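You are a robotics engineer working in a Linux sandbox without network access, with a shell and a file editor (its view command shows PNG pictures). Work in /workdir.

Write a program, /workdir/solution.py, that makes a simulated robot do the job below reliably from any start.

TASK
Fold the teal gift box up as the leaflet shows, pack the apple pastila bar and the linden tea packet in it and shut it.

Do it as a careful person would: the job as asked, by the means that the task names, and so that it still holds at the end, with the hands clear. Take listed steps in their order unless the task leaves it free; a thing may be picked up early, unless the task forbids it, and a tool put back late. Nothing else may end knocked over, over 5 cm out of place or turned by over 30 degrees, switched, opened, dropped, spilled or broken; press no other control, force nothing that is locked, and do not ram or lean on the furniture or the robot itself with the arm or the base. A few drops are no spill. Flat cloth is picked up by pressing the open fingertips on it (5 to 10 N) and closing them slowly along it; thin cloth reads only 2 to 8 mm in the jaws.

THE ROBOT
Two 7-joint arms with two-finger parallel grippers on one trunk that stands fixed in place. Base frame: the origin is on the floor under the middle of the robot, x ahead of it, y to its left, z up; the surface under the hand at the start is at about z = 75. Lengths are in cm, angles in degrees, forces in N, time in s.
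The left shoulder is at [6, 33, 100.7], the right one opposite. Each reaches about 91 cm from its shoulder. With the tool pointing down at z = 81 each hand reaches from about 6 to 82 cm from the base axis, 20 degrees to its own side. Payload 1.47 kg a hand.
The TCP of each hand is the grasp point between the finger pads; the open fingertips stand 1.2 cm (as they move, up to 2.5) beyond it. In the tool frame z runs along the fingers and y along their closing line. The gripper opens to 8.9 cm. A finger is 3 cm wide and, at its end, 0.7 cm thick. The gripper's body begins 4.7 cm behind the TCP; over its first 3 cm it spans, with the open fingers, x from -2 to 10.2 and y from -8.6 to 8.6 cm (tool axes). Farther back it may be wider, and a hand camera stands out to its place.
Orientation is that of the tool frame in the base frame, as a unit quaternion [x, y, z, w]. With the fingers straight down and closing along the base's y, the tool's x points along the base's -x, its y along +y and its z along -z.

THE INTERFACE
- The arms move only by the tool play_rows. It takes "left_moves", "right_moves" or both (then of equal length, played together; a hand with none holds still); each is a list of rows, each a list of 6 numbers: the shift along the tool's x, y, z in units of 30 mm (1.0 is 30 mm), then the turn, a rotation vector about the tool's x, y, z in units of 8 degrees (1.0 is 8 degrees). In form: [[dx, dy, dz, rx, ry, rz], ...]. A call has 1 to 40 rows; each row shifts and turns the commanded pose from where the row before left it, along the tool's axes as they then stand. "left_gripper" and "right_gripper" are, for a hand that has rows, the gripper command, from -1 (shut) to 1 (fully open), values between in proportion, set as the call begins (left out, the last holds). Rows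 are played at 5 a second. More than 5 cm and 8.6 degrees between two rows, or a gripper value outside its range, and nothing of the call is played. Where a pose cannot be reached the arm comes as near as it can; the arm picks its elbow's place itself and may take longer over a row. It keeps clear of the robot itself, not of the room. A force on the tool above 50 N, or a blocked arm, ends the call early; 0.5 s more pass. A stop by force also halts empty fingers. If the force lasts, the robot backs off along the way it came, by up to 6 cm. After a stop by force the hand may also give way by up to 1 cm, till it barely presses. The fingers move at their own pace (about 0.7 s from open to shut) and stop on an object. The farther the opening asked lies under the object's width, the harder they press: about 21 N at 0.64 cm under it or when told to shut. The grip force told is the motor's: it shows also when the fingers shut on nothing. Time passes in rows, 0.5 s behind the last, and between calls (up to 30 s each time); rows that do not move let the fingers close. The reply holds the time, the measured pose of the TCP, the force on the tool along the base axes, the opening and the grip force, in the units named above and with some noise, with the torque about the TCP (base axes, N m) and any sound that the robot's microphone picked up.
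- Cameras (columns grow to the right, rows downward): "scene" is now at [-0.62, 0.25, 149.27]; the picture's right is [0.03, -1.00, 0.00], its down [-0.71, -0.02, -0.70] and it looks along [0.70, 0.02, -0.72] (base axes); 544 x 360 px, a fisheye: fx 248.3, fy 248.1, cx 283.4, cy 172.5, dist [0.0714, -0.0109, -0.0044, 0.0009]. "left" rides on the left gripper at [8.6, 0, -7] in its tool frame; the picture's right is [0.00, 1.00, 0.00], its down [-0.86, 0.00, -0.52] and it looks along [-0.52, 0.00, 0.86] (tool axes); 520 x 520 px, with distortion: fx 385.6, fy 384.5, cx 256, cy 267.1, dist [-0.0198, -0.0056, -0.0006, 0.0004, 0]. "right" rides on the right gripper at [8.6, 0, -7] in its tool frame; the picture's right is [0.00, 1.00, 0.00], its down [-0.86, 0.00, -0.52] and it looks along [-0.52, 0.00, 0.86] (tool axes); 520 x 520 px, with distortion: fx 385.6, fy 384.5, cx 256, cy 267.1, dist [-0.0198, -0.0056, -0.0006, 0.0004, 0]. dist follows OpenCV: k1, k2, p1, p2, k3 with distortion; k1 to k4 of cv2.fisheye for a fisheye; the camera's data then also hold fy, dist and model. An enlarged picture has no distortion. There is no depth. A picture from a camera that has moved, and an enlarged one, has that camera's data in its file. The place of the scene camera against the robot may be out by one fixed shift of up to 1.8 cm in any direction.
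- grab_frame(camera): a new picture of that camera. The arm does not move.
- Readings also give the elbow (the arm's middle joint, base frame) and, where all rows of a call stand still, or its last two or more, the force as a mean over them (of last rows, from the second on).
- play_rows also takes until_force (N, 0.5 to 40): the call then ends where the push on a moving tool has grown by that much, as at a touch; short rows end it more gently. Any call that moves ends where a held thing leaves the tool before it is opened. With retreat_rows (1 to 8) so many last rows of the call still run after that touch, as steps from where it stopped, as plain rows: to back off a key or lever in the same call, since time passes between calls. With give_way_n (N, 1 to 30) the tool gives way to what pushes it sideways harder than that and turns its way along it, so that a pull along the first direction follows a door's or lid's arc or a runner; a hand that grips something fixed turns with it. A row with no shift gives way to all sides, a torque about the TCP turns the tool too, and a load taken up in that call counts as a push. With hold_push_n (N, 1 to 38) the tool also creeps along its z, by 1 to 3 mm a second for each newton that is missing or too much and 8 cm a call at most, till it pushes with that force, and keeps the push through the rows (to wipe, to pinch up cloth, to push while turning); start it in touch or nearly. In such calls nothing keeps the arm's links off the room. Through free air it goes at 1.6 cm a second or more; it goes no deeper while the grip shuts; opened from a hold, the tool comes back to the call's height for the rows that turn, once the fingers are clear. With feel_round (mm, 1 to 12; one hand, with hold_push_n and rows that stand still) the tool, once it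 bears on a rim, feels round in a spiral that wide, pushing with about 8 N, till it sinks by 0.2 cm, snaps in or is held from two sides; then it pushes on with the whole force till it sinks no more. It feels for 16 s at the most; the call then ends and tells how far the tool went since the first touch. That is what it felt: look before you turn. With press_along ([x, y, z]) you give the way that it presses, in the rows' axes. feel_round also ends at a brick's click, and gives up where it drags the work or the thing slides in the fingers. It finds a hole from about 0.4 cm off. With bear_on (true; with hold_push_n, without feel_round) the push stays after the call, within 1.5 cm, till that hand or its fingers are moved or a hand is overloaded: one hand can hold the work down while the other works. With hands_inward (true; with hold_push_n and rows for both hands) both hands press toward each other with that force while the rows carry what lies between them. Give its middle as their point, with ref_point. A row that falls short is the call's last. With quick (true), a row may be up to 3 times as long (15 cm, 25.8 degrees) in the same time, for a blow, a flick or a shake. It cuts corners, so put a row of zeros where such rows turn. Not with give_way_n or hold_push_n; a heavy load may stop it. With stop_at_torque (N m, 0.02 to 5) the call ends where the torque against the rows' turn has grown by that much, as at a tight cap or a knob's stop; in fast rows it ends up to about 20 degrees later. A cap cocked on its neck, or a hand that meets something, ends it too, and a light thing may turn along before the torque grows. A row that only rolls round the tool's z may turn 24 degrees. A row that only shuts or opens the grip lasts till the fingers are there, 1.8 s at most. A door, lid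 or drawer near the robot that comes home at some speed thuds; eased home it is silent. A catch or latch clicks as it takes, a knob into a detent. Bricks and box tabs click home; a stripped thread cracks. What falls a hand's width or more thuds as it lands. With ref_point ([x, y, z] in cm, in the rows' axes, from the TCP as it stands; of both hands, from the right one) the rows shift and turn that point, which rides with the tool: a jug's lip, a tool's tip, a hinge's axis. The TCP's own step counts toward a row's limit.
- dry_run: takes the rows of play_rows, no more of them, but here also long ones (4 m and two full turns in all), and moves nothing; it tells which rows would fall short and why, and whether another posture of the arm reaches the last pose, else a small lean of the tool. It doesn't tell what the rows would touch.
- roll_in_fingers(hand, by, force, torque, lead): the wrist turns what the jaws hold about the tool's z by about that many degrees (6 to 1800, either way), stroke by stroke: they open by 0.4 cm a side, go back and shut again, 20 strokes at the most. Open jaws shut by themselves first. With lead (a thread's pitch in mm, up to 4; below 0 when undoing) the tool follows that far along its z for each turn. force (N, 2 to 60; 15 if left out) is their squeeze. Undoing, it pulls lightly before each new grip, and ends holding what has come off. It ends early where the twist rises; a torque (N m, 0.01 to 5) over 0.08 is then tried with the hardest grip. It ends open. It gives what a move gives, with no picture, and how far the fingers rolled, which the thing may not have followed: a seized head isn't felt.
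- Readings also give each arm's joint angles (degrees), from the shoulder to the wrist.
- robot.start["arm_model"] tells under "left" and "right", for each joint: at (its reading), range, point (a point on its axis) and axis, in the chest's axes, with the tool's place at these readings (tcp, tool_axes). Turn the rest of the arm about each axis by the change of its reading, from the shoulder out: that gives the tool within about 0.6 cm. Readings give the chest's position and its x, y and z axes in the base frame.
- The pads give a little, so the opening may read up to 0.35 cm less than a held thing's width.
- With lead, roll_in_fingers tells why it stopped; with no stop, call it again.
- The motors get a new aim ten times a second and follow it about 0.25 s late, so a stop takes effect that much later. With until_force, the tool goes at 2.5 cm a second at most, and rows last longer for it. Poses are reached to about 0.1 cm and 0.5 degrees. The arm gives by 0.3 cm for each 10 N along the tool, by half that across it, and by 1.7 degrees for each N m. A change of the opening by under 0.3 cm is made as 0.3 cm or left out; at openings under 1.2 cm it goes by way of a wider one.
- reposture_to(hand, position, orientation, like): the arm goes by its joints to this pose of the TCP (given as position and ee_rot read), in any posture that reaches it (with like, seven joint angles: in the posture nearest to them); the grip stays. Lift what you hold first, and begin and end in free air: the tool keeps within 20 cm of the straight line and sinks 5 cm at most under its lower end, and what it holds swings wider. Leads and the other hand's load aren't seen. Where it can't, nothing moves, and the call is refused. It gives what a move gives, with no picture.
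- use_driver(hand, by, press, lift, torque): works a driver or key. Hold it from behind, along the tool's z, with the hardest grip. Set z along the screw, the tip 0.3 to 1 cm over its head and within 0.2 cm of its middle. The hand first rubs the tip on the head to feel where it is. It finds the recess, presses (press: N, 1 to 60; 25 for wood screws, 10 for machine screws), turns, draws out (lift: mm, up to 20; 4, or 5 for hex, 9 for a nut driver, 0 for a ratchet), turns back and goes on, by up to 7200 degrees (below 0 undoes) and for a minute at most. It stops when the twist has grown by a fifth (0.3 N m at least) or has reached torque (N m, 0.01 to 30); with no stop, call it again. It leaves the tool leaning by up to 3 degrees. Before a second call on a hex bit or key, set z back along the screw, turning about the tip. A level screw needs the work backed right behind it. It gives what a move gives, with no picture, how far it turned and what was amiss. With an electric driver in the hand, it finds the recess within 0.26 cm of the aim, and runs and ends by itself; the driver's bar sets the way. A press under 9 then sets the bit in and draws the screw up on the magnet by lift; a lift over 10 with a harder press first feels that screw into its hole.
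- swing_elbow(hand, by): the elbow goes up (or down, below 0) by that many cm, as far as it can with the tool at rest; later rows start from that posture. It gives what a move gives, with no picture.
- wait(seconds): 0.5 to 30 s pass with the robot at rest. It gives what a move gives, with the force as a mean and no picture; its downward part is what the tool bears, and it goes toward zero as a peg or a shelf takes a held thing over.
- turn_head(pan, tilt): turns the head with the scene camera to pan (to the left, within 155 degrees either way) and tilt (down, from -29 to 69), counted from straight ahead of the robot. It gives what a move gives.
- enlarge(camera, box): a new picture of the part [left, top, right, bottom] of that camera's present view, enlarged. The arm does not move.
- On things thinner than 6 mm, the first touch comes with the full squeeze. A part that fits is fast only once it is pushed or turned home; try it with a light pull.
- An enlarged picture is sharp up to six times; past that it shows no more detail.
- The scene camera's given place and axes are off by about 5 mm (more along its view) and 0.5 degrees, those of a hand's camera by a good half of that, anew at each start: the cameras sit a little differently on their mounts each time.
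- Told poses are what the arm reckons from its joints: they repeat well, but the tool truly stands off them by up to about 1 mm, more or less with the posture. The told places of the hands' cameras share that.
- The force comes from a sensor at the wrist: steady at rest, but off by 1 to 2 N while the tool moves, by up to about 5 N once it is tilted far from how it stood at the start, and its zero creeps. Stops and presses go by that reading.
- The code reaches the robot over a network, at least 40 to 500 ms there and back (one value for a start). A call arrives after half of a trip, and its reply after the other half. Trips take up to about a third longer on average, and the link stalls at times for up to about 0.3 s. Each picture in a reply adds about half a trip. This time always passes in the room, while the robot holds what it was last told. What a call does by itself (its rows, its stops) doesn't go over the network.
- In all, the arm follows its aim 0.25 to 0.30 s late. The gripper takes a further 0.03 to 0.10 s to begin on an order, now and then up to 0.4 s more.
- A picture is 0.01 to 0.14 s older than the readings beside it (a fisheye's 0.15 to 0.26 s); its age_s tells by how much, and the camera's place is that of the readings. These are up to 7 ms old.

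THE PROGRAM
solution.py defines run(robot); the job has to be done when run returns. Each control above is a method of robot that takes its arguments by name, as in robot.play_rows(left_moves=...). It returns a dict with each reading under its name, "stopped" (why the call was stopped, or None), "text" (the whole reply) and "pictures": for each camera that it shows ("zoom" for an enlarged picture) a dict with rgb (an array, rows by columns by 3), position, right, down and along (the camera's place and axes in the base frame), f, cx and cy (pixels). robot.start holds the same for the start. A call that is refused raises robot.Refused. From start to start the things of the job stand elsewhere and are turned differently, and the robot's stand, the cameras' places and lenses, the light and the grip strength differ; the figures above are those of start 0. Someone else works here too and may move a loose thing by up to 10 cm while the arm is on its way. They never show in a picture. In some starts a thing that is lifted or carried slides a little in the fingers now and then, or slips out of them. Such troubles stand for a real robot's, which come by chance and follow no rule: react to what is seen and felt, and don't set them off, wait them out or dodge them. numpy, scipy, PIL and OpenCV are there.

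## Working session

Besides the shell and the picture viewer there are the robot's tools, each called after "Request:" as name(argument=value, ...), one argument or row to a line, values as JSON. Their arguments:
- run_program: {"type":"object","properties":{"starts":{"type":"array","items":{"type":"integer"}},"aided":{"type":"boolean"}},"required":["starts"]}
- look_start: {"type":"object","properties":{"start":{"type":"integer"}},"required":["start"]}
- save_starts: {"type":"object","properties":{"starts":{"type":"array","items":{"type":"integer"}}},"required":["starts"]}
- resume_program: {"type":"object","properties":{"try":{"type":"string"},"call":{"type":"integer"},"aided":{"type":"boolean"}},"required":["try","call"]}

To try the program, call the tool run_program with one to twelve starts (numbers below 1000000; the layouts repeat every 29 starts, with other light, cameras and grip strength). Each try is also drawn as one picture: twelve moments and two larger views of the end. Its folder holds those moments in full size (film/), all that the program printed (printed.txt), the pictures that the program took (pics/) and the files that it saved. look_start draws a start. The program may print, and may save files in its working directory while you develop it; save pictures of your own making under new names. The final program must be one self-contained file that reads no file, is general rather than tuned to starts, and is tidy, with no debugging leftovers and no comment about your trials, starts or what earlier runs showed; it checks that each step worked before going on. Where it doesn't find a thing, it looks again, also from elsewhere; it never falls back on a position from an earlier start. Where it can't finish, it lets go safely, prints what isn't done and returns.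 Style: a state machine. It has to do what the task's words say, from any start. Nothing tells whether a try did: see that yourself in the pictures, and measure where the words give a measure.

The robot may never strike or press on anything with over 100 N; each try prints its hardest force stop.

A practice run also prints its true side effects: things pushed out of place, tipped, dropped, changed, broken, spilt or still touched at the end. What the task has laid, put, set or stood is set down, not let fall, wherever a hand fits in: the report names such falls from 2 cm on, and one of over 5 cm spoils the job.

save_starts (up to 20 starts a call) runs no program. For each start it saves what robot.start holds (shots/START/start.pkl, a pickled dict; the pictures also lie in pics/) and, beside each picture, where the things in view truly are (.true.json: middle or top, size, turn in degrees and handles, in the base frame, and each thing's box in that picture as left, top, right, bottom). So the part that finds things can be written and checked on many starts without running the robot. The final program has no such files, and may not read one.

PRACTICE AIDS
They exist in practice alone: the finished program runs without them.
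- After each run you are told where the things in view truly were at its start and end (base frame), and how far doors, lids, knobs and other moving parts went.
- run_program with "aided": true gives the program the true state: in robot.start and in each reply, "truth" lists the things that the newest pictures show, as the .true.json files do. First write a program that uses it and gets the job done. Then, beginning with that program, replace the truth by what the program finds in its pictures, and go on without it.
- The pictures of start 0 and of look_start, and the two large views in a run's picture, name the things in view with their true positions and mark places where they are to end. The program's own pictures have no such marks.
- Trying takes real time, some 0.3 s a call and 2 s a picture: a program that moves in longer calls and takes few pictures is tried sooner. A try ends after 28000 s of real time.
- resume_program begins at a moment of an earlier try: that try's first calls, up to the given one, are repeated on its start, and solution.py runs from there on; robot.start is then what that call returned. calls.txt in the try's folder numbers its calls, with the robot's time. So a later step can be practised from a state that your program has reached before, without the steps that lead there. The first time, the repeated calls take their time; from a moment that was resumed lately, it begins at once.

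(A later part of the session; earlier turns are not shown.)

```bash
cd /workdir; cat src/a_base.py src/b_model.py src/c_vision.py
```

```text
"""Folds the teal gift box, packs the pastila bar and the tea packet, and shuts the lid.

Lengths are in cm, angles in degrees and forces in N. The box frame has its origin under
the middle of the box's floor, x along the box, y toward the lid and z up.
"""
import cv2
import numpy as np
from scipy.spatial.transform import Rotation

LEFT, RIGHT = "left", "right"
SIDE = {LEFT: 1, RIGHT: -1}
HAND = {1: LEFT, -1: RIGHT}
EX, EY, UP = np.eye(3)


class Failed(Exception):
    """A step did not have the effect that it should."""


# ---------------------------------------------------------------- geometry

def vec(v):
    return np.array([*v, 0.0][:3], float)


def unit(v):
    return np.asarray(v, float) / np.linalg.norm(v)


def cos_sin(angle):
    return np.cos(np.radians(angle)), np.sin(np.radians(angle))


def wrap(angle, period=360):
    return (angle + period / 2) % period - period / 2


def spin(axis, angle):
    """The rotation matrix for a turn about a unit axis."""
    x, y, z = axis
    k = np.array([[0, -z, y], [z, 0, -x], [-y, x, 0]])
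    c, s = cos_sin(angle)
    return np.eye(3) + s * k + (1 - c) * k @ k


def rotvec(matrix):
    return Rotation.from_matrix(matrix).as_rotvec(degrees=True)


def from_rotvec(v):
    angle = np.linalg.norm(v)
    return spin(v / angle, angle) if angle > 1e-9 else np.eye(3)


def turned(pose, point, axis, angle):
    """A pose (position, axes) after a turn about an axis through a point."""
    q = spin(axis, angle)
    return point + q @ (pose[0] - point), q @ pose[1]


def shifted(pose, by):
    return pose[0] + by, pose[1]


# ---------------------------------------------------------------- the box

HALF_CARD = 0.15
WALL_Y, SIDE_X, LID_X, LID_LENGTH = 5.4, 8.83, 7.7, 10.44
FRONT_EDGE = 11.65


class Panel:
    """A convex piece of the flat blank, hinged to its parent along its first edge."""

    def __init__(self, parent, outline, creases=()):
        self.parent = parent
        self.corners = corners = np.array([(x, y, HALF_CARD) for x, y in outline])
        edges = np.roll(corners, -1, 0) - corners
        lengths = np.linalg.norm(edges, axis=1)
        normals = np.cross(edges, UP) / lengths[:, None]
        self.normals = normals * np.sign(normals[0] @ (corners[0] - corners.mean(0)))
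        self.offsets = (self.normals * corners).sum(1)
        self.axis = np.cross(UP, self.normals[0])
        marks = [(i, t) for i, length in enumerate(lengths)
                 for n in [max(1, round(length / 0.6))] for t in (np.arange(n) + 0.5) / n]
        self.rim = np.array([corners[i] + t * edges[i] for i, t in marks])
        self.rim_normals = np.array([self.normals[i] for i, _ in marks])
        self.rim_is_cut = np.array([i not in (0, *creases) for i, _ in marks])


def make_panels():
    def across(points):
        return [(-points[0][0], points[0][1]), *points, *[(-x, y) for x, y in points[:0:-1]]]

    panels = {
        "floor": Panel(None, across([(SIDE_X, -WALL_Y), (SIDE_X, WALL_Y)]), (1, 2, 3)),
        "front": Panel("floor", across([(8.5, -WALL_Y), (8.5, -FRONT_EDGE)]), (1, 3)),
        "back": Panel("floor", across([(8.5, WALL_Y), (8.5, 11.71)]), (1, 2, 3)),
        "lid": Panel("back", across([(LID_X, 11.71), (LID_X, 22.15)]), (1, 2, 3)),
        "tuck": Panel("lid", across([(7.25, 22.15), (7.25, 25.9), (6.7, 27.05), (5.3, 27.8)])),
    }
    for s in (1, -1):
        def strip(x0, y0, x1, y1):
            return [(s * x0, -y0), (s * x0, y0), (s * x1, y1), (s * x1, -y1)]

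        for wall, t in (("front", -1), ("back", 1)):
            ear = [(8.5, 11.45), (8.5, 5.7), (13.45, 5.7), (13.45, 9.9), (11.0, 11.32)]
            panels[wall + " ear", s] = Panel(wall, [(s * x, t * y) for x, y in ear])
        panels["outer", s] = Panel("floor", strip(SIDE_X, 5.55, 15.13, 5.55), (2,))
        panels["top", s] = Panel(("outer", s), strip(15.13, 5.1, 15.81, 5.1), (2,))
        panels["inner", s] = Panel(("top", s), strip(15.81, 5.1, 21.85, 4.87))
        wing = [(LID_X, 21.5), (LID_X, 11.85), (9.6, 12.45), (11.5, 14.1), (13.1, 16.45), (13.1, 19.6)]
        panels["wing", s] = Panel("lid", [(s * x, y) for x, y in wing])
    return panels


PANELS = make_panels()


def placements(state):
    """Where each panel lies in the base frame: a rotation and a shift from the flat blank."""
    placed = {"floor": (spin(UP, state["yaw"]), np.array([state["x"], state["y"], state["z"]]))}
    for name, panel in PANELS.items():
        if panel.parent is not None:
            axes, shift = placed[panel.parent]
            fold, hinge = spin(panel.axis, state[name]), panel.corners[0]
            placed[name] = axes @ fold, shift + axes @ (hinge - fold @ hinge)
    return placed


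# ---------------------------------------------------------------- vision

TEAL_LEVEL = 0.42
LENS_ERRORS = {camera: [(camera, i) for i in range(6)] for camera in ("scene", "hand")}


class View:
    """A picture, its camera and its colour classes.

    The state holds six corrections for each camera, along and about the axes of its mount.
    """

    def __init__(self, picture, camera="scene", mount=np.eye(3)):
        self.camera, self.mount = camera, mount
        self.position = np.array(picture["position"], float)
        self.axes = np.array([picture[k] for k in ("right", "down", "along")], float).T
        self.focal = np.array([picture["f"], picture.get("fy", picture["f"])])
        self.centre = np.array([picture["cx"], picture["cy"]])
        self.dist, self.fisheye = picture.get("dist"), picture.get("model") == "fisheye"
        self.rgb = cv2.GaussianBlur(np.asarray(picture["rgb"], np.float32), (0, 0), 0.7)
        r, g, b = cv2.split(self.rgb)
        self.cool, self.blue = np.log((g + 8) / (r + 8)), np.log((b + 8) / (g + 8))
        self.teal = self.cool - np.abs(self.blue)
        self.sharp_teal = g - r - np.abs(b - g)
        table = (self.cool > 0.12) & (self.blue > 0.02) & (self.teal < TEAL_LEVEL) & (g > 40)
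        cool, blue = (np.median(c[table]) if table.any() else 0.3 for c in (self.cool, self.blue))
        near = (np.abs(self.cool - cool - 0.05) < 0.2) & (np.abs(self.blue - blue) < 0.13)
        self.table = np.float32(near & (self.teal < TEAL_LEVEL))

    def eye(self, state):
        fix = np.array([state[k] for k in LENS_ERRORS[self.camera]])
        return self.position + self.mount @ fix[:3], from_rotvec(self.mount @ fix[3:]) @ self.axes

    def project(self, points, state):
        position, axes = self.eye(state)
        local = (points - position) @ axes
        xy, z, k = local[..., :2], local[..., 2:], self.dist
        if self.fisheye:
            r = np.linalg.norm(xy, axis=-1, keepdims=True) + 1e-9
            t = np.arctan2(r, z)
            xy = xy / r * t * np.polyval([*k[3::-1], 1], t * t)
        else:
            xy = xy / np.maximum(z, 1e-3)
            if k is not None:
                r2 = np.minimum((xy * xy).sum(-1, keepdims=True), 2)
                p = np.array([k[3], k[2]])
                xy = xy * (np.polyval([k[4], k[1], k[0], 1], r2) + 2 * (xy @ p)[..., None]) + r2 * p
        return self.centre + self.focal * xy

    def scale(self, point, state):
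        """Pixels to the cm near a point."""
        return self.focal[0] / np.linalg.norm(point - self.eye(state)[0])


def sample(image, pixels):
    pixels = np.float32(pixels)
    return cv2.remap(image, pixels[..., 0], pixels[..., 1], cv2.INTER_LINEAR)


class Edges:
    """The points of the model's rim at which a view should show teal ending."""

    def __init__(self, view, state):
        self.view = view
        placed, eye = placements(state), view.eye(state)[0]
        faces, parts = [], []
        for index, (name, panel) in enumerate(PANELS.items()):
            axes, shift = placed[name]
            local_eye = (eye - shift) @ axes
            face = np.sign(local_eye[2]) * HALF_CARD * UP
            faces.append((axes, shift, local_eye, HALF_CARD + face[2]))
            sight = local_eye - panel.rim
            sight /= np.linalg.norm(sight, axis=1)[:, None]
            striped = panel.rim_is_cut & ((sight * panel.rim_normals).sum(1) > 0.4)
            rim = panel.rim + face
            parts.append((np.full(len(rim), index), rim, rim @ axes.T + shift,
                          panel.rim_normals @ axes.T, striped, np.abs(sight[:, 2]) > 0.15))
        owner, local, points, normals, striped, usable = map(np.concatenate, zip(*parts))
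        for index, (panel, (axes, shift, local_eye, level)) in enumerate(zip(PANELS.values(), faces)):
            for offset in (-0.25, 0.3):
                rays = (points + offset * normals - shift) @ axes - local_eye
                depth = (level - local_eye[2]) / (rays[:, 2] + 1e-12)
                hits = (local_eye + rays * depth[:, None]) @ panel.normals.T - panel.offsets
                met = (hits.max(1) < 0.1) & (depth > 0) & (owner != index)
                usable &= ~(met & ((depth < 1.002) | ((offset > 0) & ~striped)))
        self.owner, self.local = owner[usable], local[usable]
        points, normals = points[usable], normals[usable]
        self.pixels = view.project(points, state)
        outward = view.project(points + 0.1 * normals, state) - self.pixels
        turns = np.array([axes[:, 2] for axes, *_ in faces])[self.owner]
        along = view.project(points + 0.1 * np.cross(normals, turns), state) - self.pixels
        across = along[:, ::-1] * [1, -1] / (np.linalg.norm(along, axis=1)[:, None] + 1e-9)
        self.across = across * np.sign((across * outward).sum(1))[:, None]
        self.scale = view.scale(placed["floor"][1], state)

    def search(self, reach):
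        """Finds where the teal ends, within reach cm of each point."""
        margin = int(0.7 * self.scale) + 2
        half = int(reach * self.scale) + 2
        steps = np.arange(-half - 4, half + margin + 1)
        line = self.pixels[:, None] + steps[None, :, None] * self.across[:, None]
        sharp, teal, table = (sample(i, line) for i in (self.view.sharp_teal, self.view.teal, self.view.table))
        teal = teal > TEAL_LEVEL

        def part(values, by):
            return values[:, 4 + by:2 * half + 5 + by]

        before, drop, after = (part(sharp, k - 1) - part(sharp, k + 1) for k in (-1, 0, 1))
        ends = part(teal, -2) & part(teal, -4) & ~(part(teal, 1) & part(teal, 2))
        open_beyond = (part(table, margin) > 0.5) | part(teal, margin)
        good = ends & open_beyond & (drop >= before) & (drop > after) & (drop > 10)
        offsets = np.arange(-half, half + 1)
        rows, best = np.arange(len(line)), np.where(good, np.abs(offsets), 1e9).argmin(1)
        a, b, c = before[rows, best], drop[rows, best], after[rows, best]
        self.found = good[rows, best]
        self.gap = offsets[best] + np.clip(0.5 * (a - c) / np.minimum(a - 2 * b + c, -1e-6), -0.5, 0.5)
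        clear = (part(table, 0) > 0.5) | part(teal, 0)
        self.unhidden = self.found | (clear.mean(1) > 0.6)
        return self

    def misfit(self, state, placed):
        """How many cm each found edge lies from the model's."""
        axes, shifts = (np.array(v)[self.owner] for v in zip(*placed.values()))
        pixels = self.view.project(np.einsum("nij,nj->ni", axes, self.local) + shifts, state)
        return ((((pixels - self.pixels) * self.across).sum(1) - self.gap) / self.scale)[self.found]

    def support(self, names=None):
        """How many points of the panels lie on an edge of the picture, and how many are in plain sight."""
        mine = np.isin(self.owner, [i for i, name in enumerate(PANELS) if names is None or name in names])
        return (mine & self.found & (np.abs(self.gap) < 0.2 * self.scale)).sum(), (mine & self.unhidden).sum()


def fit(views, state, spread, reaches=(1.5, 1.0, 0.6, 0.4, 0.3, 0.3)):
    """Moves the entries of the state that spread names till the model's edges meet the views'."""
    keys, prior = list(spread), state
    sigma = np.array([spread[k] for k in keys])
    for reach in reaches:
        edges = [Edges(view, state).search(reach) for view in views]

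        def misfits(trial):
            placed = placements(trial)
            return np.concatenate([e.misfit(trial, placed) for e in edges])

        errors = misfits(state)
        slopes = np.array([misfits({**state, k: state[k] + 0.01}) - errors for k in keys]).T / 0.01
        drift = np.array([state[k] - prior[k] for k in keys])
        step = np.zeros(len(keys))
        for _ in range(6):
            weights = 1 / (1 + ((errors + slopes @ step) / (0.25 * reach)) ** 2) ** 2 / 0.12 ** 2
            normal = slopes.T @ (slopes * weights[:, None]) + np.diag(sigma ** -2.0)
            step = -np.linalg.solve(normal, slopes.T @ (weights * errors) + drift / sigma ** 2)
        state = {**state, **{k: state[k] + d for k, d in zip(keys, step)}}
    return state
```

```bash
cd /workdir; cat dev/kin.py dev/lib.py dev/prim.py
```

```text
import numpy as np
from scipy.spatial.transform import Rotation as Rot
def skew(a): return np.array([[0,-a[2],a[1]],[a[2],0,-a[0]],[-a[1],a[0],0]])
class Chain:
    def __init__(s,start,h):
        m=start['arm_model'][h]; A=np.array(start['chest axes']).T; o=np.array(start['chest position'])
        s.at=np.array(m['at']); s.rng=np.array(m['range']); s.pt=np.array(m['point'])@A.T+o
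        s.ax=np.array(m['axis'])@A.T; s.ax/=np.linalg.norm(s.ax,axis=1)[:,None]
        s.tcp=A@np.array(m['tcp'])+o; s.R=Rot.from_matrix(A@np.array(m['tool_axes']).T).as_matrix()
        s.K=[skew(a) for a in s.ax]; s.K2=[k@k for k in s.K]
    def fk(s,q):
        R=np.eye(3); t=np.zeros(3); P=np.zeros((7,3)); X=np.zeros((7,3)); d=np.radians(q-s.at)
        for i in range(7):
            P[i]=R@s.pt[i]+t; X[i]=R@s.ax[i]
            Q=np.eye(3)+np.sin(d[i])*s.K[i]+(1-np.cos(d[i]))*s.K2[i]
            t=t+R@(s.pt[i]-Q@s.pt[i]); R=R@Q
        return R@s.tcp+t,R@s.R,P,X
    def ik(s,p,R,q0,n=60,pull=0.):
        q=np.array(q0,float)
        for _ in range(n):
            t,Q,P,X=s.fk(q)
            e=np.r_[p-t,20*Rot.from_matrix(R@Q.T).as_rotvec()]
            if np.abs(e).max()<0.01: break
            J=np.r_[np.cross(X,t-P).T,20*X.T]
            dq=np.degrees(J.T@np.linalg.solve(J@J.T+2*np.eye(6),e))
            dq*=min(1,15/np.abs(dq).max())
            q=np.clip(q+dq,s.rng[:,0]+3,s.rng[:,1]-3)
        return q,np.abs(e).max()
import numpy as np
from scipy.spatial.transform import Rotation as Rot
np.set_printoptions(precision=2,suppress=True,linewidth=200)
def unit(v):
    v=np.asarray(v,float); return v/np.linalg.norm(v)
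def rz(a): return Rot.from_euler('z',a,degrees=True).as_matrix()
def ry(a): return Rot.from_euler('y',a,degrees=True).as_matrix()
def rx(a): return Rot.from_euler('x',a,degrees=True).as_matrix()
def frame(z,x):
    z=unit(z); x=np.asarray(x,float); x=unit(x-z*(x@z)); return np.c_[x,np.cross(z,x),z]
DOWN=frame([0,0,-1],[-1,0,0])
from kin import Chain
import pickle
class Bot:
    def __init__(s,robot):
        st=robot.start if 'arm_model' in robot.start else pickle.load(open('/workdir/shots/5/start.pkl','rb'))
        s.ch={h:Chain(st,h) for h in('left','right')}
        s.r=robot; s.last=robot.start; s.cmd={}; s.truth={}
        s.note(robot.start)
        for h in('left','right'): s.cmd[h]=s.pose(h)
    def note(s,r):
        if 'left_position' in r: s.last=r
        for t in r.get('truth') or []: s.truth[t['name'].replace('teal gift box ','')]=t
        s.seen=[t['name'].replace('teal gift box ','') for t in r.get('truth') or []]
        return r
    def pose(s,h):
        return np.array(s.last[h+'_position'],float),Rot.from_quat(s.last[h+'_ee_rot']).as_matrix()
    def force(s,h): return np.array(s.last[h+'_ft_force'])
    def rows(s,h,way,n):
        p,R=s.cmd[h]; out=[]
        for (q,Q),k in zip(way,n):
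            p0,R0=p,R; rv=Rot.from_matrix(R0.T@Q).as_rotvec()
            for i in range(1,k+1):
                pn=p0+(np.asarray(q)-p0)*i/k; Rn=R0@Rot.from_rotvec(rv*i/k).as_matrix()
                out.append([float(v) for v in np.r_[R.T@(pn-p)/3,np.degrees(Rot.from_matrix(R.T@Rn).as_rotvec())/8]]); p,R=pn,Rn
        return out
    def go(s,left=None,right=None,step=3.,turn=7.,lg=None,rg=None,still=0,**kw):
        W={h:(w if isinstance(w,list) else [w]) for h,w in(('left',left),('right',right)) if w is not None}
        m=max(len(w) for w in W.values()); n=[1]*m
        for h,w in W.items():
            while len(w)<m: w.append(w[-1])
            p,R=s.cmd[h]
            for i,(q,Q) in enumerate(w):
                n[i]=max(n[i],int(np.ceil(np.linalg.norm(np.asarray(q)-p)/step-1e-6)),int(np.ceil(np.degrees(Rot.from_matrix(R.T@Q).magnitude())/turn-1e-6))); p,R=np.asarray(q),Q
        rows={h:s.rows(h,w,n)+[[0.]*6]*still for h,w in W.items()}
        N=sum(n)+still
        for i in range(0,N,40):
            a={h+'_moves':v[i:i+40] for h,v in rows.items()}
            if lg is not None: a['left_gripper']=lg
            if rg is not None: a['right_gripper']=rg
            r=s.note(s.r.play_rows(**a,**kw))
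            if r['stopped']: break
        for h,w in W.items():
            p,R=s.pose(h)
            e=np.linalg.norm(p-w[-1][0])
            if not r['stopped'] and 'hold_push_n' in kw: s.cmd[h]=(p,R)
            elif r['stopped'] or e>1.0 or 'give_way_n' in kw:
                if 'until_force' not in kw or not r['stopped']: print('  !',h,'err',p-w[-1][0],[x[:110] for x in s.extra(r) if 'so far' not in x] if not 'by as much as was asked' in str(r['stopped']) else 'touch')
                s.cmd[h]=(p,R)
                if not r['stopped'] and e>2.5 and 'hold_push_n' not in kw and 'give_way_n' not in kw: s.show('SHORT'); print(s.q(h)); raise RuntimeError('short')
            else: s.cmd[h]=(np.asarray(w[-1][0],float),w[-1][1])
        for k in r:
            if 'sound' in k or 'heard' in k: print('  sound',r[k])
        return r
    def press(s,h,f,d=(0,0,-1),n=12):
        d=unit(d)
        for i in range(n):
            have=-s.force(h)@d
            if abs(have-f)<max(.7,.2*f): break
            p,R=s.cmd[h]; s.go(**{h:(p+d*np.clip((f-have)*.03+(.05 if have<.7 else 0),-.25,.25),R)},still=1)
    def rebase(s,*hs):
        for h in hs: s.cmd[h]=s.pose(h)
    def q(s,h): return np.array(s.last[h+'_joint angles'],float)
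    def route(s,h,p,R):
        p0,R0=s.cmd[h]; p=np.asarray(p,float); best=None
        ax=np.cross(R0[:,2],R[:,2]); ang=np.arctan2(np.linalg.norm(ax),R0[:,2]@R[:,2]); sw=ax/(np.linalg.norm(ax)+1e-12)*ang
        M=(Rot.from_rotvec(sw).as_matrix()@R0).T@R; tw=np.degrees(np.arctan2(M[1,0],M[0,0]))
        for t in (tw,tw-360*np.sign(tw)):
            n=max(1,int(np.ceil(max(abs(t)/7,np.degrees(ang)/7,np.hypot(t,np.degrees(ang))/7.5,np.linalg.norm(p-p0)/4))))
            way=[(p0+(p-p0)*i/n,Rot.from_rotvec(sw*i/n).as_matrix()@R0@rz(t*i/n)) for i in range(1,n+1)]
            q=s.q(h); cost=abs(t)*.01
            for w in way:
                q,e=s.ch[h].ik(*w,q); cost+=e*10+max(0,abs(q[6])-165)
            if best is None or cost<best[0]: best=(cost,way)
        return best[1]
    def reach(s,left=None,right=None,**kw):
        W={h:s.route(h,*w) for h,w in(('left',left),('right',right)) if w is not None}
        return s.go(**W,step=4.5,turn=8.2,**kw)
    def extra(s,r):
        return [l for l in r['text'].split('\n') if not l.startswith(('clock','left_','right_','chest','head','left joints allow','right joints allow'))]
    def post(s,h,p,R,like=None):
        kw={} if like is None else {'like':[float(v) for v in like]}
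        r=s.note(s.r.reposture_to(hand=h,position=[float(v) for v in p],orientation=[float(v) for v in Rot.from_matrix(R).as_quat()],**kw))
        s.cmd[h]=(np.asarray(p,float),R); print('post',h,s.pose(h)[0]-p,r[h+'_joint angles'],s.extra(r)); return r
    def grip(s,h,w,n=1):
        return s.go(**{h:s.cmd[h],h[0]+'g':w/8.9*2-1},still=n-1)
    def show(s,tag=''):
        print(tag,'t',s.last['clock'],*[f"| {h[0]} {s.pose(h)[0]} F {s.force(h)} w {s.last[h+'_gripper_width']} g {s.last[h+'_grasp_force']}" for h in('left','right')])
    def loc(s,h):
        c,B=s.box(); p,R=s.pose(h); w=s.last[h+'_gripper_width']
        return B.T@(p+R[:,2]*tip(w)-c)
    def st(s,tag='',hands=('left','right')):
        b=s.truth['teal gift box']; c,B=s.box()
        sh=lambda n:''.join(x[0] for x in n.split()).upper() if ' ' in n else n
        print(tag,*[f"{h[0]}{s.loc(h).round(2)} F{(B.T@s.force(h)).round(1)} w{s.last[h+'_gripper_width']}" for h in hands],'box',b['centre'],int(b['yaw']),b['tilt'],' '.join(f"{sh(n)}={t['now']:.0f}" for n,t in s.truth.items() if 'now' in t and n in s.seen and abs(t['now'])>0.5))
    def box(s):
        b=s.truth['teal gift box']; c=np.array(b['centre'][:2]); yaw=b['yaw']
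        L={'front wall':(0,-5.4),'back wall':(0,5.4),'right outer wall':(8.83,0),'left outer wall':(-8.83,0)}
        A=[(0,0)]; P=[c]
        for n,l in L.items():
            if n in s.seen: A.append(l); P.append(s.truth[n]['pivot'][:2])
        if len(A)>2:
            A=np.array(A,float); P=np.array(P); a=A-A.mean(0); p=P-P.mean(0)
            y2=np.degrees(np.arctan2((a[:,0]*p[:,1]-a[:,1]*p[:,0]).sum(),(a*p).sum())); yaw+=np.clip((y2-yaw+180)%360-180,-.5,.5)
            c=P.mean(0)-rz(yaw)[:2,:2]@A.mean(0)
        return np.array([*c,75.0]),rz(yaw)
    def angles(s):
        b=s.truth['teal gift box']
        print('   box',b['centre'],b['yaw'],b['tilt'],{n:t['now'] for n,t in s.truth.items() if 'now' in t and n in s.seen and abs(t['now'])>0.5})
    def pic(s,c): return s.note(s.r.grab_frame(camera=c))['pictures'][c]
    def zoom(s,c,box): return s.note(s.r.enlarge(camera=c,box=[int(v) for v in box]))['pictures']['zoom']
def tip(w): return 1.2-4.204+np.sqrt(5.5**2-(3.5465-(8.89-w)/2)**2)
def at(point,R,local): return (np.asarray(point,float)-R@np.asarray(local,float),R)
from ortho import project
def watch(b,P,r=25):
    if not hasattr(b,'scene'): b.scene=b.r.start['pictures']['scene'] if 'scene' in b.r.start.get('pictures',{}) else b.pic('scene')
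    c={k:(np.array(v) if isinstance(v,(list,tuple)) else v) for k,v in b.scene.items()}
    u,v=project(c,P); return b.zoom('scene',[max(u-r,0),max(v-r,0),min(u+r,543),min(v+r,359)])
Bot.watch=watch
from lib import *
import geo
TIP=np.array([0,0,2.42]); BALL=np.array([0,0,1.42]); UP=np.array([0,0,1.])
def v3(v): return np.array([*v,0.][:3],float) if len(v)==2 else np.asarray(v,float)
def tool(lean,cam):
    """lean: (x,y) degrees toward which the hand's body lies"""
    return frame([-np.tan(np.radians(lean[0])),-np.tan(np.radians(lean[1])),-1],v3(cam))
def plane_tool(d,lean,cam):
    t=np.radians(lean); return frame(-np.sin(t)*v3(d)-np.cos(t)*UP,v3(cam))
def lowest(R,w): return min((v@R[2]).min() for n,(v,_,_) in geo.hand(w).items() if n[0]=='f')
SH={'front wall':'F','back wall':'B','lid':'lid','tuck flap':'T'}
for s_ in('left','right'):
    for n_,k_ in(('front ear','fe'),('back ear','be'),('outer wall','o'),('wall top','t'),('inner wall','i'),('lid wing','w')): SH[s_+' '+n_]=s_[0].upper()+k_
class Job(Bot):
    def locate(s,P=None):
        if P is None: s.pic('scene')
        else: s.watch(s.W(P),30)
        s.c,s.B=s.box()
    def W(s,p): return s.c+s.B@np.asarray(p,float)
    def P(s,p,R,local=TIP): return at(s.W(p),s.B@R,local)
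    def Fb(s,h): return s.B.T@np.array(s.last.get(h+'_mean force',s.last[h+'_ft_force']))
    def log(s,tag,h=None,only=None):
        c,B=s.box(); d=s.B.T@(c-s.c); a=np.degrees(np.arctan2(s.B[:,1]@B[:,0],s.B[:,0]@B[:,0]))
        o=f"{tag}:"+(str(s.Fb(h).round(1)).replace(' ','',0) if h else '')+' '+' '.join(f"{SH[n]}{t['now']:.0f}" for n,t in s.truth.items() if n in SH and n in s.seen and abs(t['now'])>1.5 and (only is None or SH[n] in only))
        if np.abs(d).max()>.25 or abs(a)>1.2: o+=f" d{d[0]:.1f},{d[1]:.1f},{a:.0f}"
        if s.truth['teal gift box']['tilt']>1: o+=f" tilt{s.truth['teal gift box']['tilt']}"
        print(' '.join(o.split()),end=' | ')
    def mv(s,h,way,w=None,**kw):
        if w is not None: kw[h[0]+'g']=w/8.9*2-1
        return s.go(**{h:way},**kw)
    def push(s,h,way,f,along,**kw):
        R=s.cmd[h][1]; W=way if isinstance(way,list) else [way]
        r=s.go(**{h:way},hold_push_n=f,press_along=[float(v) for v in R.T@s.B@unit(along)],**kw); return r
    def over(s,p,R,w,z):
        q=np.array([p[0],p[1],0.]); P=s.P(q,R,[0,0,tip(w)]); P[0][2]=s.c[2]+z-lowest(R,w); return P
    def hold(s,h,p,R,f=25,w=0,up=6):
        P=s.over(p,R,w,.8); s.reach(**{h:(P[0]+UP*up,P[1]),h[0]+'g':w/8.9*2-1}); s.mv(h,P,step=2)
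        s.push(h,P,f,-UP,still=6,bear_on=True)
    def lift(s,h,d,edge,r,cam,height,f,tilt,w=3.5,parts=4):
        d=v3(d); edge=v3(edge); R=plane_tool(d,4,cam); side=np.sign(R[:,1]@d); pad=[0,side*w/2,tip(w)]
        loc=lambda:s.B.T@(s.pose(h)[0]+s.pose(h)[1]@pad-s.c)
        s.reach(**{h:s.P(edge+d*.7+UP*4,R,pad),h[0]+'g':w/8.9*2-1}); s.mv(h,s.P(edge+d*.7+UP*.5,R,pad),step=2,still=2)
        s.mv(h,s.P(edge+d*.7-UP*.3,R,pad),step=.1,until_force=2); z0=loc()[2]
        for i in range(12):
            p,R0=s.cmd[h]; have=s.Fb(h)@d if i else 0
            if have>f*.85: break
            s.mv(h,(p-s.B@d*(.3 if have<1 else (f-have)*.05),R0),step=.15,still=2)
        s.log(f'z0={z0:.2f} e={(loc()-edge)@d:.2f}',h); edge=loc()*[1,1,0]
        zs=np.linspace(0,height,parts+1); g=lambda z:UP*z-d*(r-np.sqrt(r*r-z*z))
        for z0_,z1 in zip(zs,zs[1:]):
            p,R0=s.cmd[h]; t=np.radians(tilt*(z0_+z1)/2/height)
            s.push(h,[(p+s.B@(g(z)-g(z0_)),R0) for z in np.linspace(z0_,z1,4)[1:]],f,-d*np.cos(t)-UP*np.sin(t),step=min(.25,height/20)); s.log(f'{z1:.1f}',h)
        s.mv(h,(s.cmd[h][0]+s.B@d*(1.5+r-np.sqrt(r*r-height**2)),s.cmd[h][1]),step=1.5); s.log('off',h)
        return pad,z0,edge
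    def scoop(s,h,d,edge,r,cam,pad,z0,ang,depth=2,w=3.5,lean=40):
        d=v3(d); edge=v3(edge); R=plane_tool(d,lean,cam); z=z0+.48*np.sin(np.radians(lean))
        s.mv(h,[s.P(edge+d*1.5+UP*2,R,pad),s.P(edge+d*1.5+UP*(z+.05),R,pad)],step=1.5,still=1); s.log('low',h)
        s.mv(h,s.P(edge-d*depth+UP*(z+.05),R,pad),step=.6); s.log('in',h)
        H=edge-d*r; rr=r-depth
        s.mv(h,[s.P(H+rr*(d*np.cos(t)+UP*np.sin(t)),R,pad) for t in np.linspace(np.arcsin(.7/rr),np.radians(ang),8)],step=1); s.log('scoop',h)
    def ball(s,H,d,r,a,R):
        t=np.radians(a); d=v3(d); return s.P(v3(H)+UP*.15+r*(d*np.cos(t)+UP*np.sin(t))+1.3*(d*np.sin(t)-UP*np.cos(t)),R,BALL)
    def arc(s,h,H,d,r,a0,a1,R,**kw):
        return s.mv(h,[s.ball(H,d,r,a,R) for a in np.linspace(a0,a1,int(abs(a1-a0)/8)+2)],step=kw.pop('step',1.5),**kw)
def about(pose,point,axis,a):
    Q=Rot.from_rotvec(unit(axis)*np.radians(a)).as_matrix(); p,R=pose
    return (point+Q@(p-point),Q@R)
def _turn(s,h,point,axis,a,**kw):
    P=s.cmd[h]; n=int(abs(a)/6)+1
    return s.mv(h,[about(P,s.W(point),s.B@v3(axis),a*i/n) for i in range(1,n+1)],**kw)
Job.turn=_turn
def _Mb(s,h): return s.B.T@np.array(s.last[h+'_moment'])
Job.Mb=_Mb
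def _park(s,h,p=None,up=4,cam=(1,0,0)):
    s.rise(h,up)
    p=np.array([42,(1 if h=='left' else -1)*36,102.]) if p is None else np.asarray(p,float)
    s.reach(**{h:(p,frame([0,0,-1],cam))})
Job.park=_park
def _flift(s,h,d,edge,cam,f,height,w=3.5):
    d=v3(d); edge=v3(edge); R=plane_tool(d,4,cam); side=np.sign(R[:,1]@d); pad=[0,side*w/2,tip(w)]
    loc=lambda:s.B.T@(s.pose(h)[0]+s.pose(h)[1]@pad-s.c)
    s.reach(**{h:s.P(edge+d*.7+UP*4,R,pad),h[0]+'g':w/8.9*2-1}); s.mv(h,s.P(edge+d*.7+UP*.5,R,pad),step=2,still=2)
    s.mv(h,s.P(edge+d*.7-UP*.3,R,pad),step=.1,until_force=2); z0=loc()[2]
    for i in range(12):
        p,R0=s.cmd[h]; have=s.Fb(h)@d if i else 0
        if have>f*.85: break
        s.mv(h,(p-s.B@d*(.3 if have<1 else (f-have)*.05),R0),step=.15,still=2)
    s.log(f'z0={z0:.2f} e={(loc()-edge)@d:.2f}',h)
    for i in range(6):
        dz=height-loc()[2]
        if dz<.3: break
        p,R0=s.cmd[h]; s.push(h,(p+UP*min(dz,1.5),R0),f,-d,step=.1); s.log(f'{loc()[2]:.1f}',h)
    return R,pad,z0
Job.flift=_flift
def _rise(s,h,up=4,d=UP):
    R=s.cmd[h][1]; n=int(up/2.5)+1
    r=s.note(s.r.play_rows(**{h+'_moves':[[float(v) for v in R.T@d*up/n/3]+[0,0,0]]*n+[[0]*6]})); s.rebase(h)
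Job.rise=_rise
```

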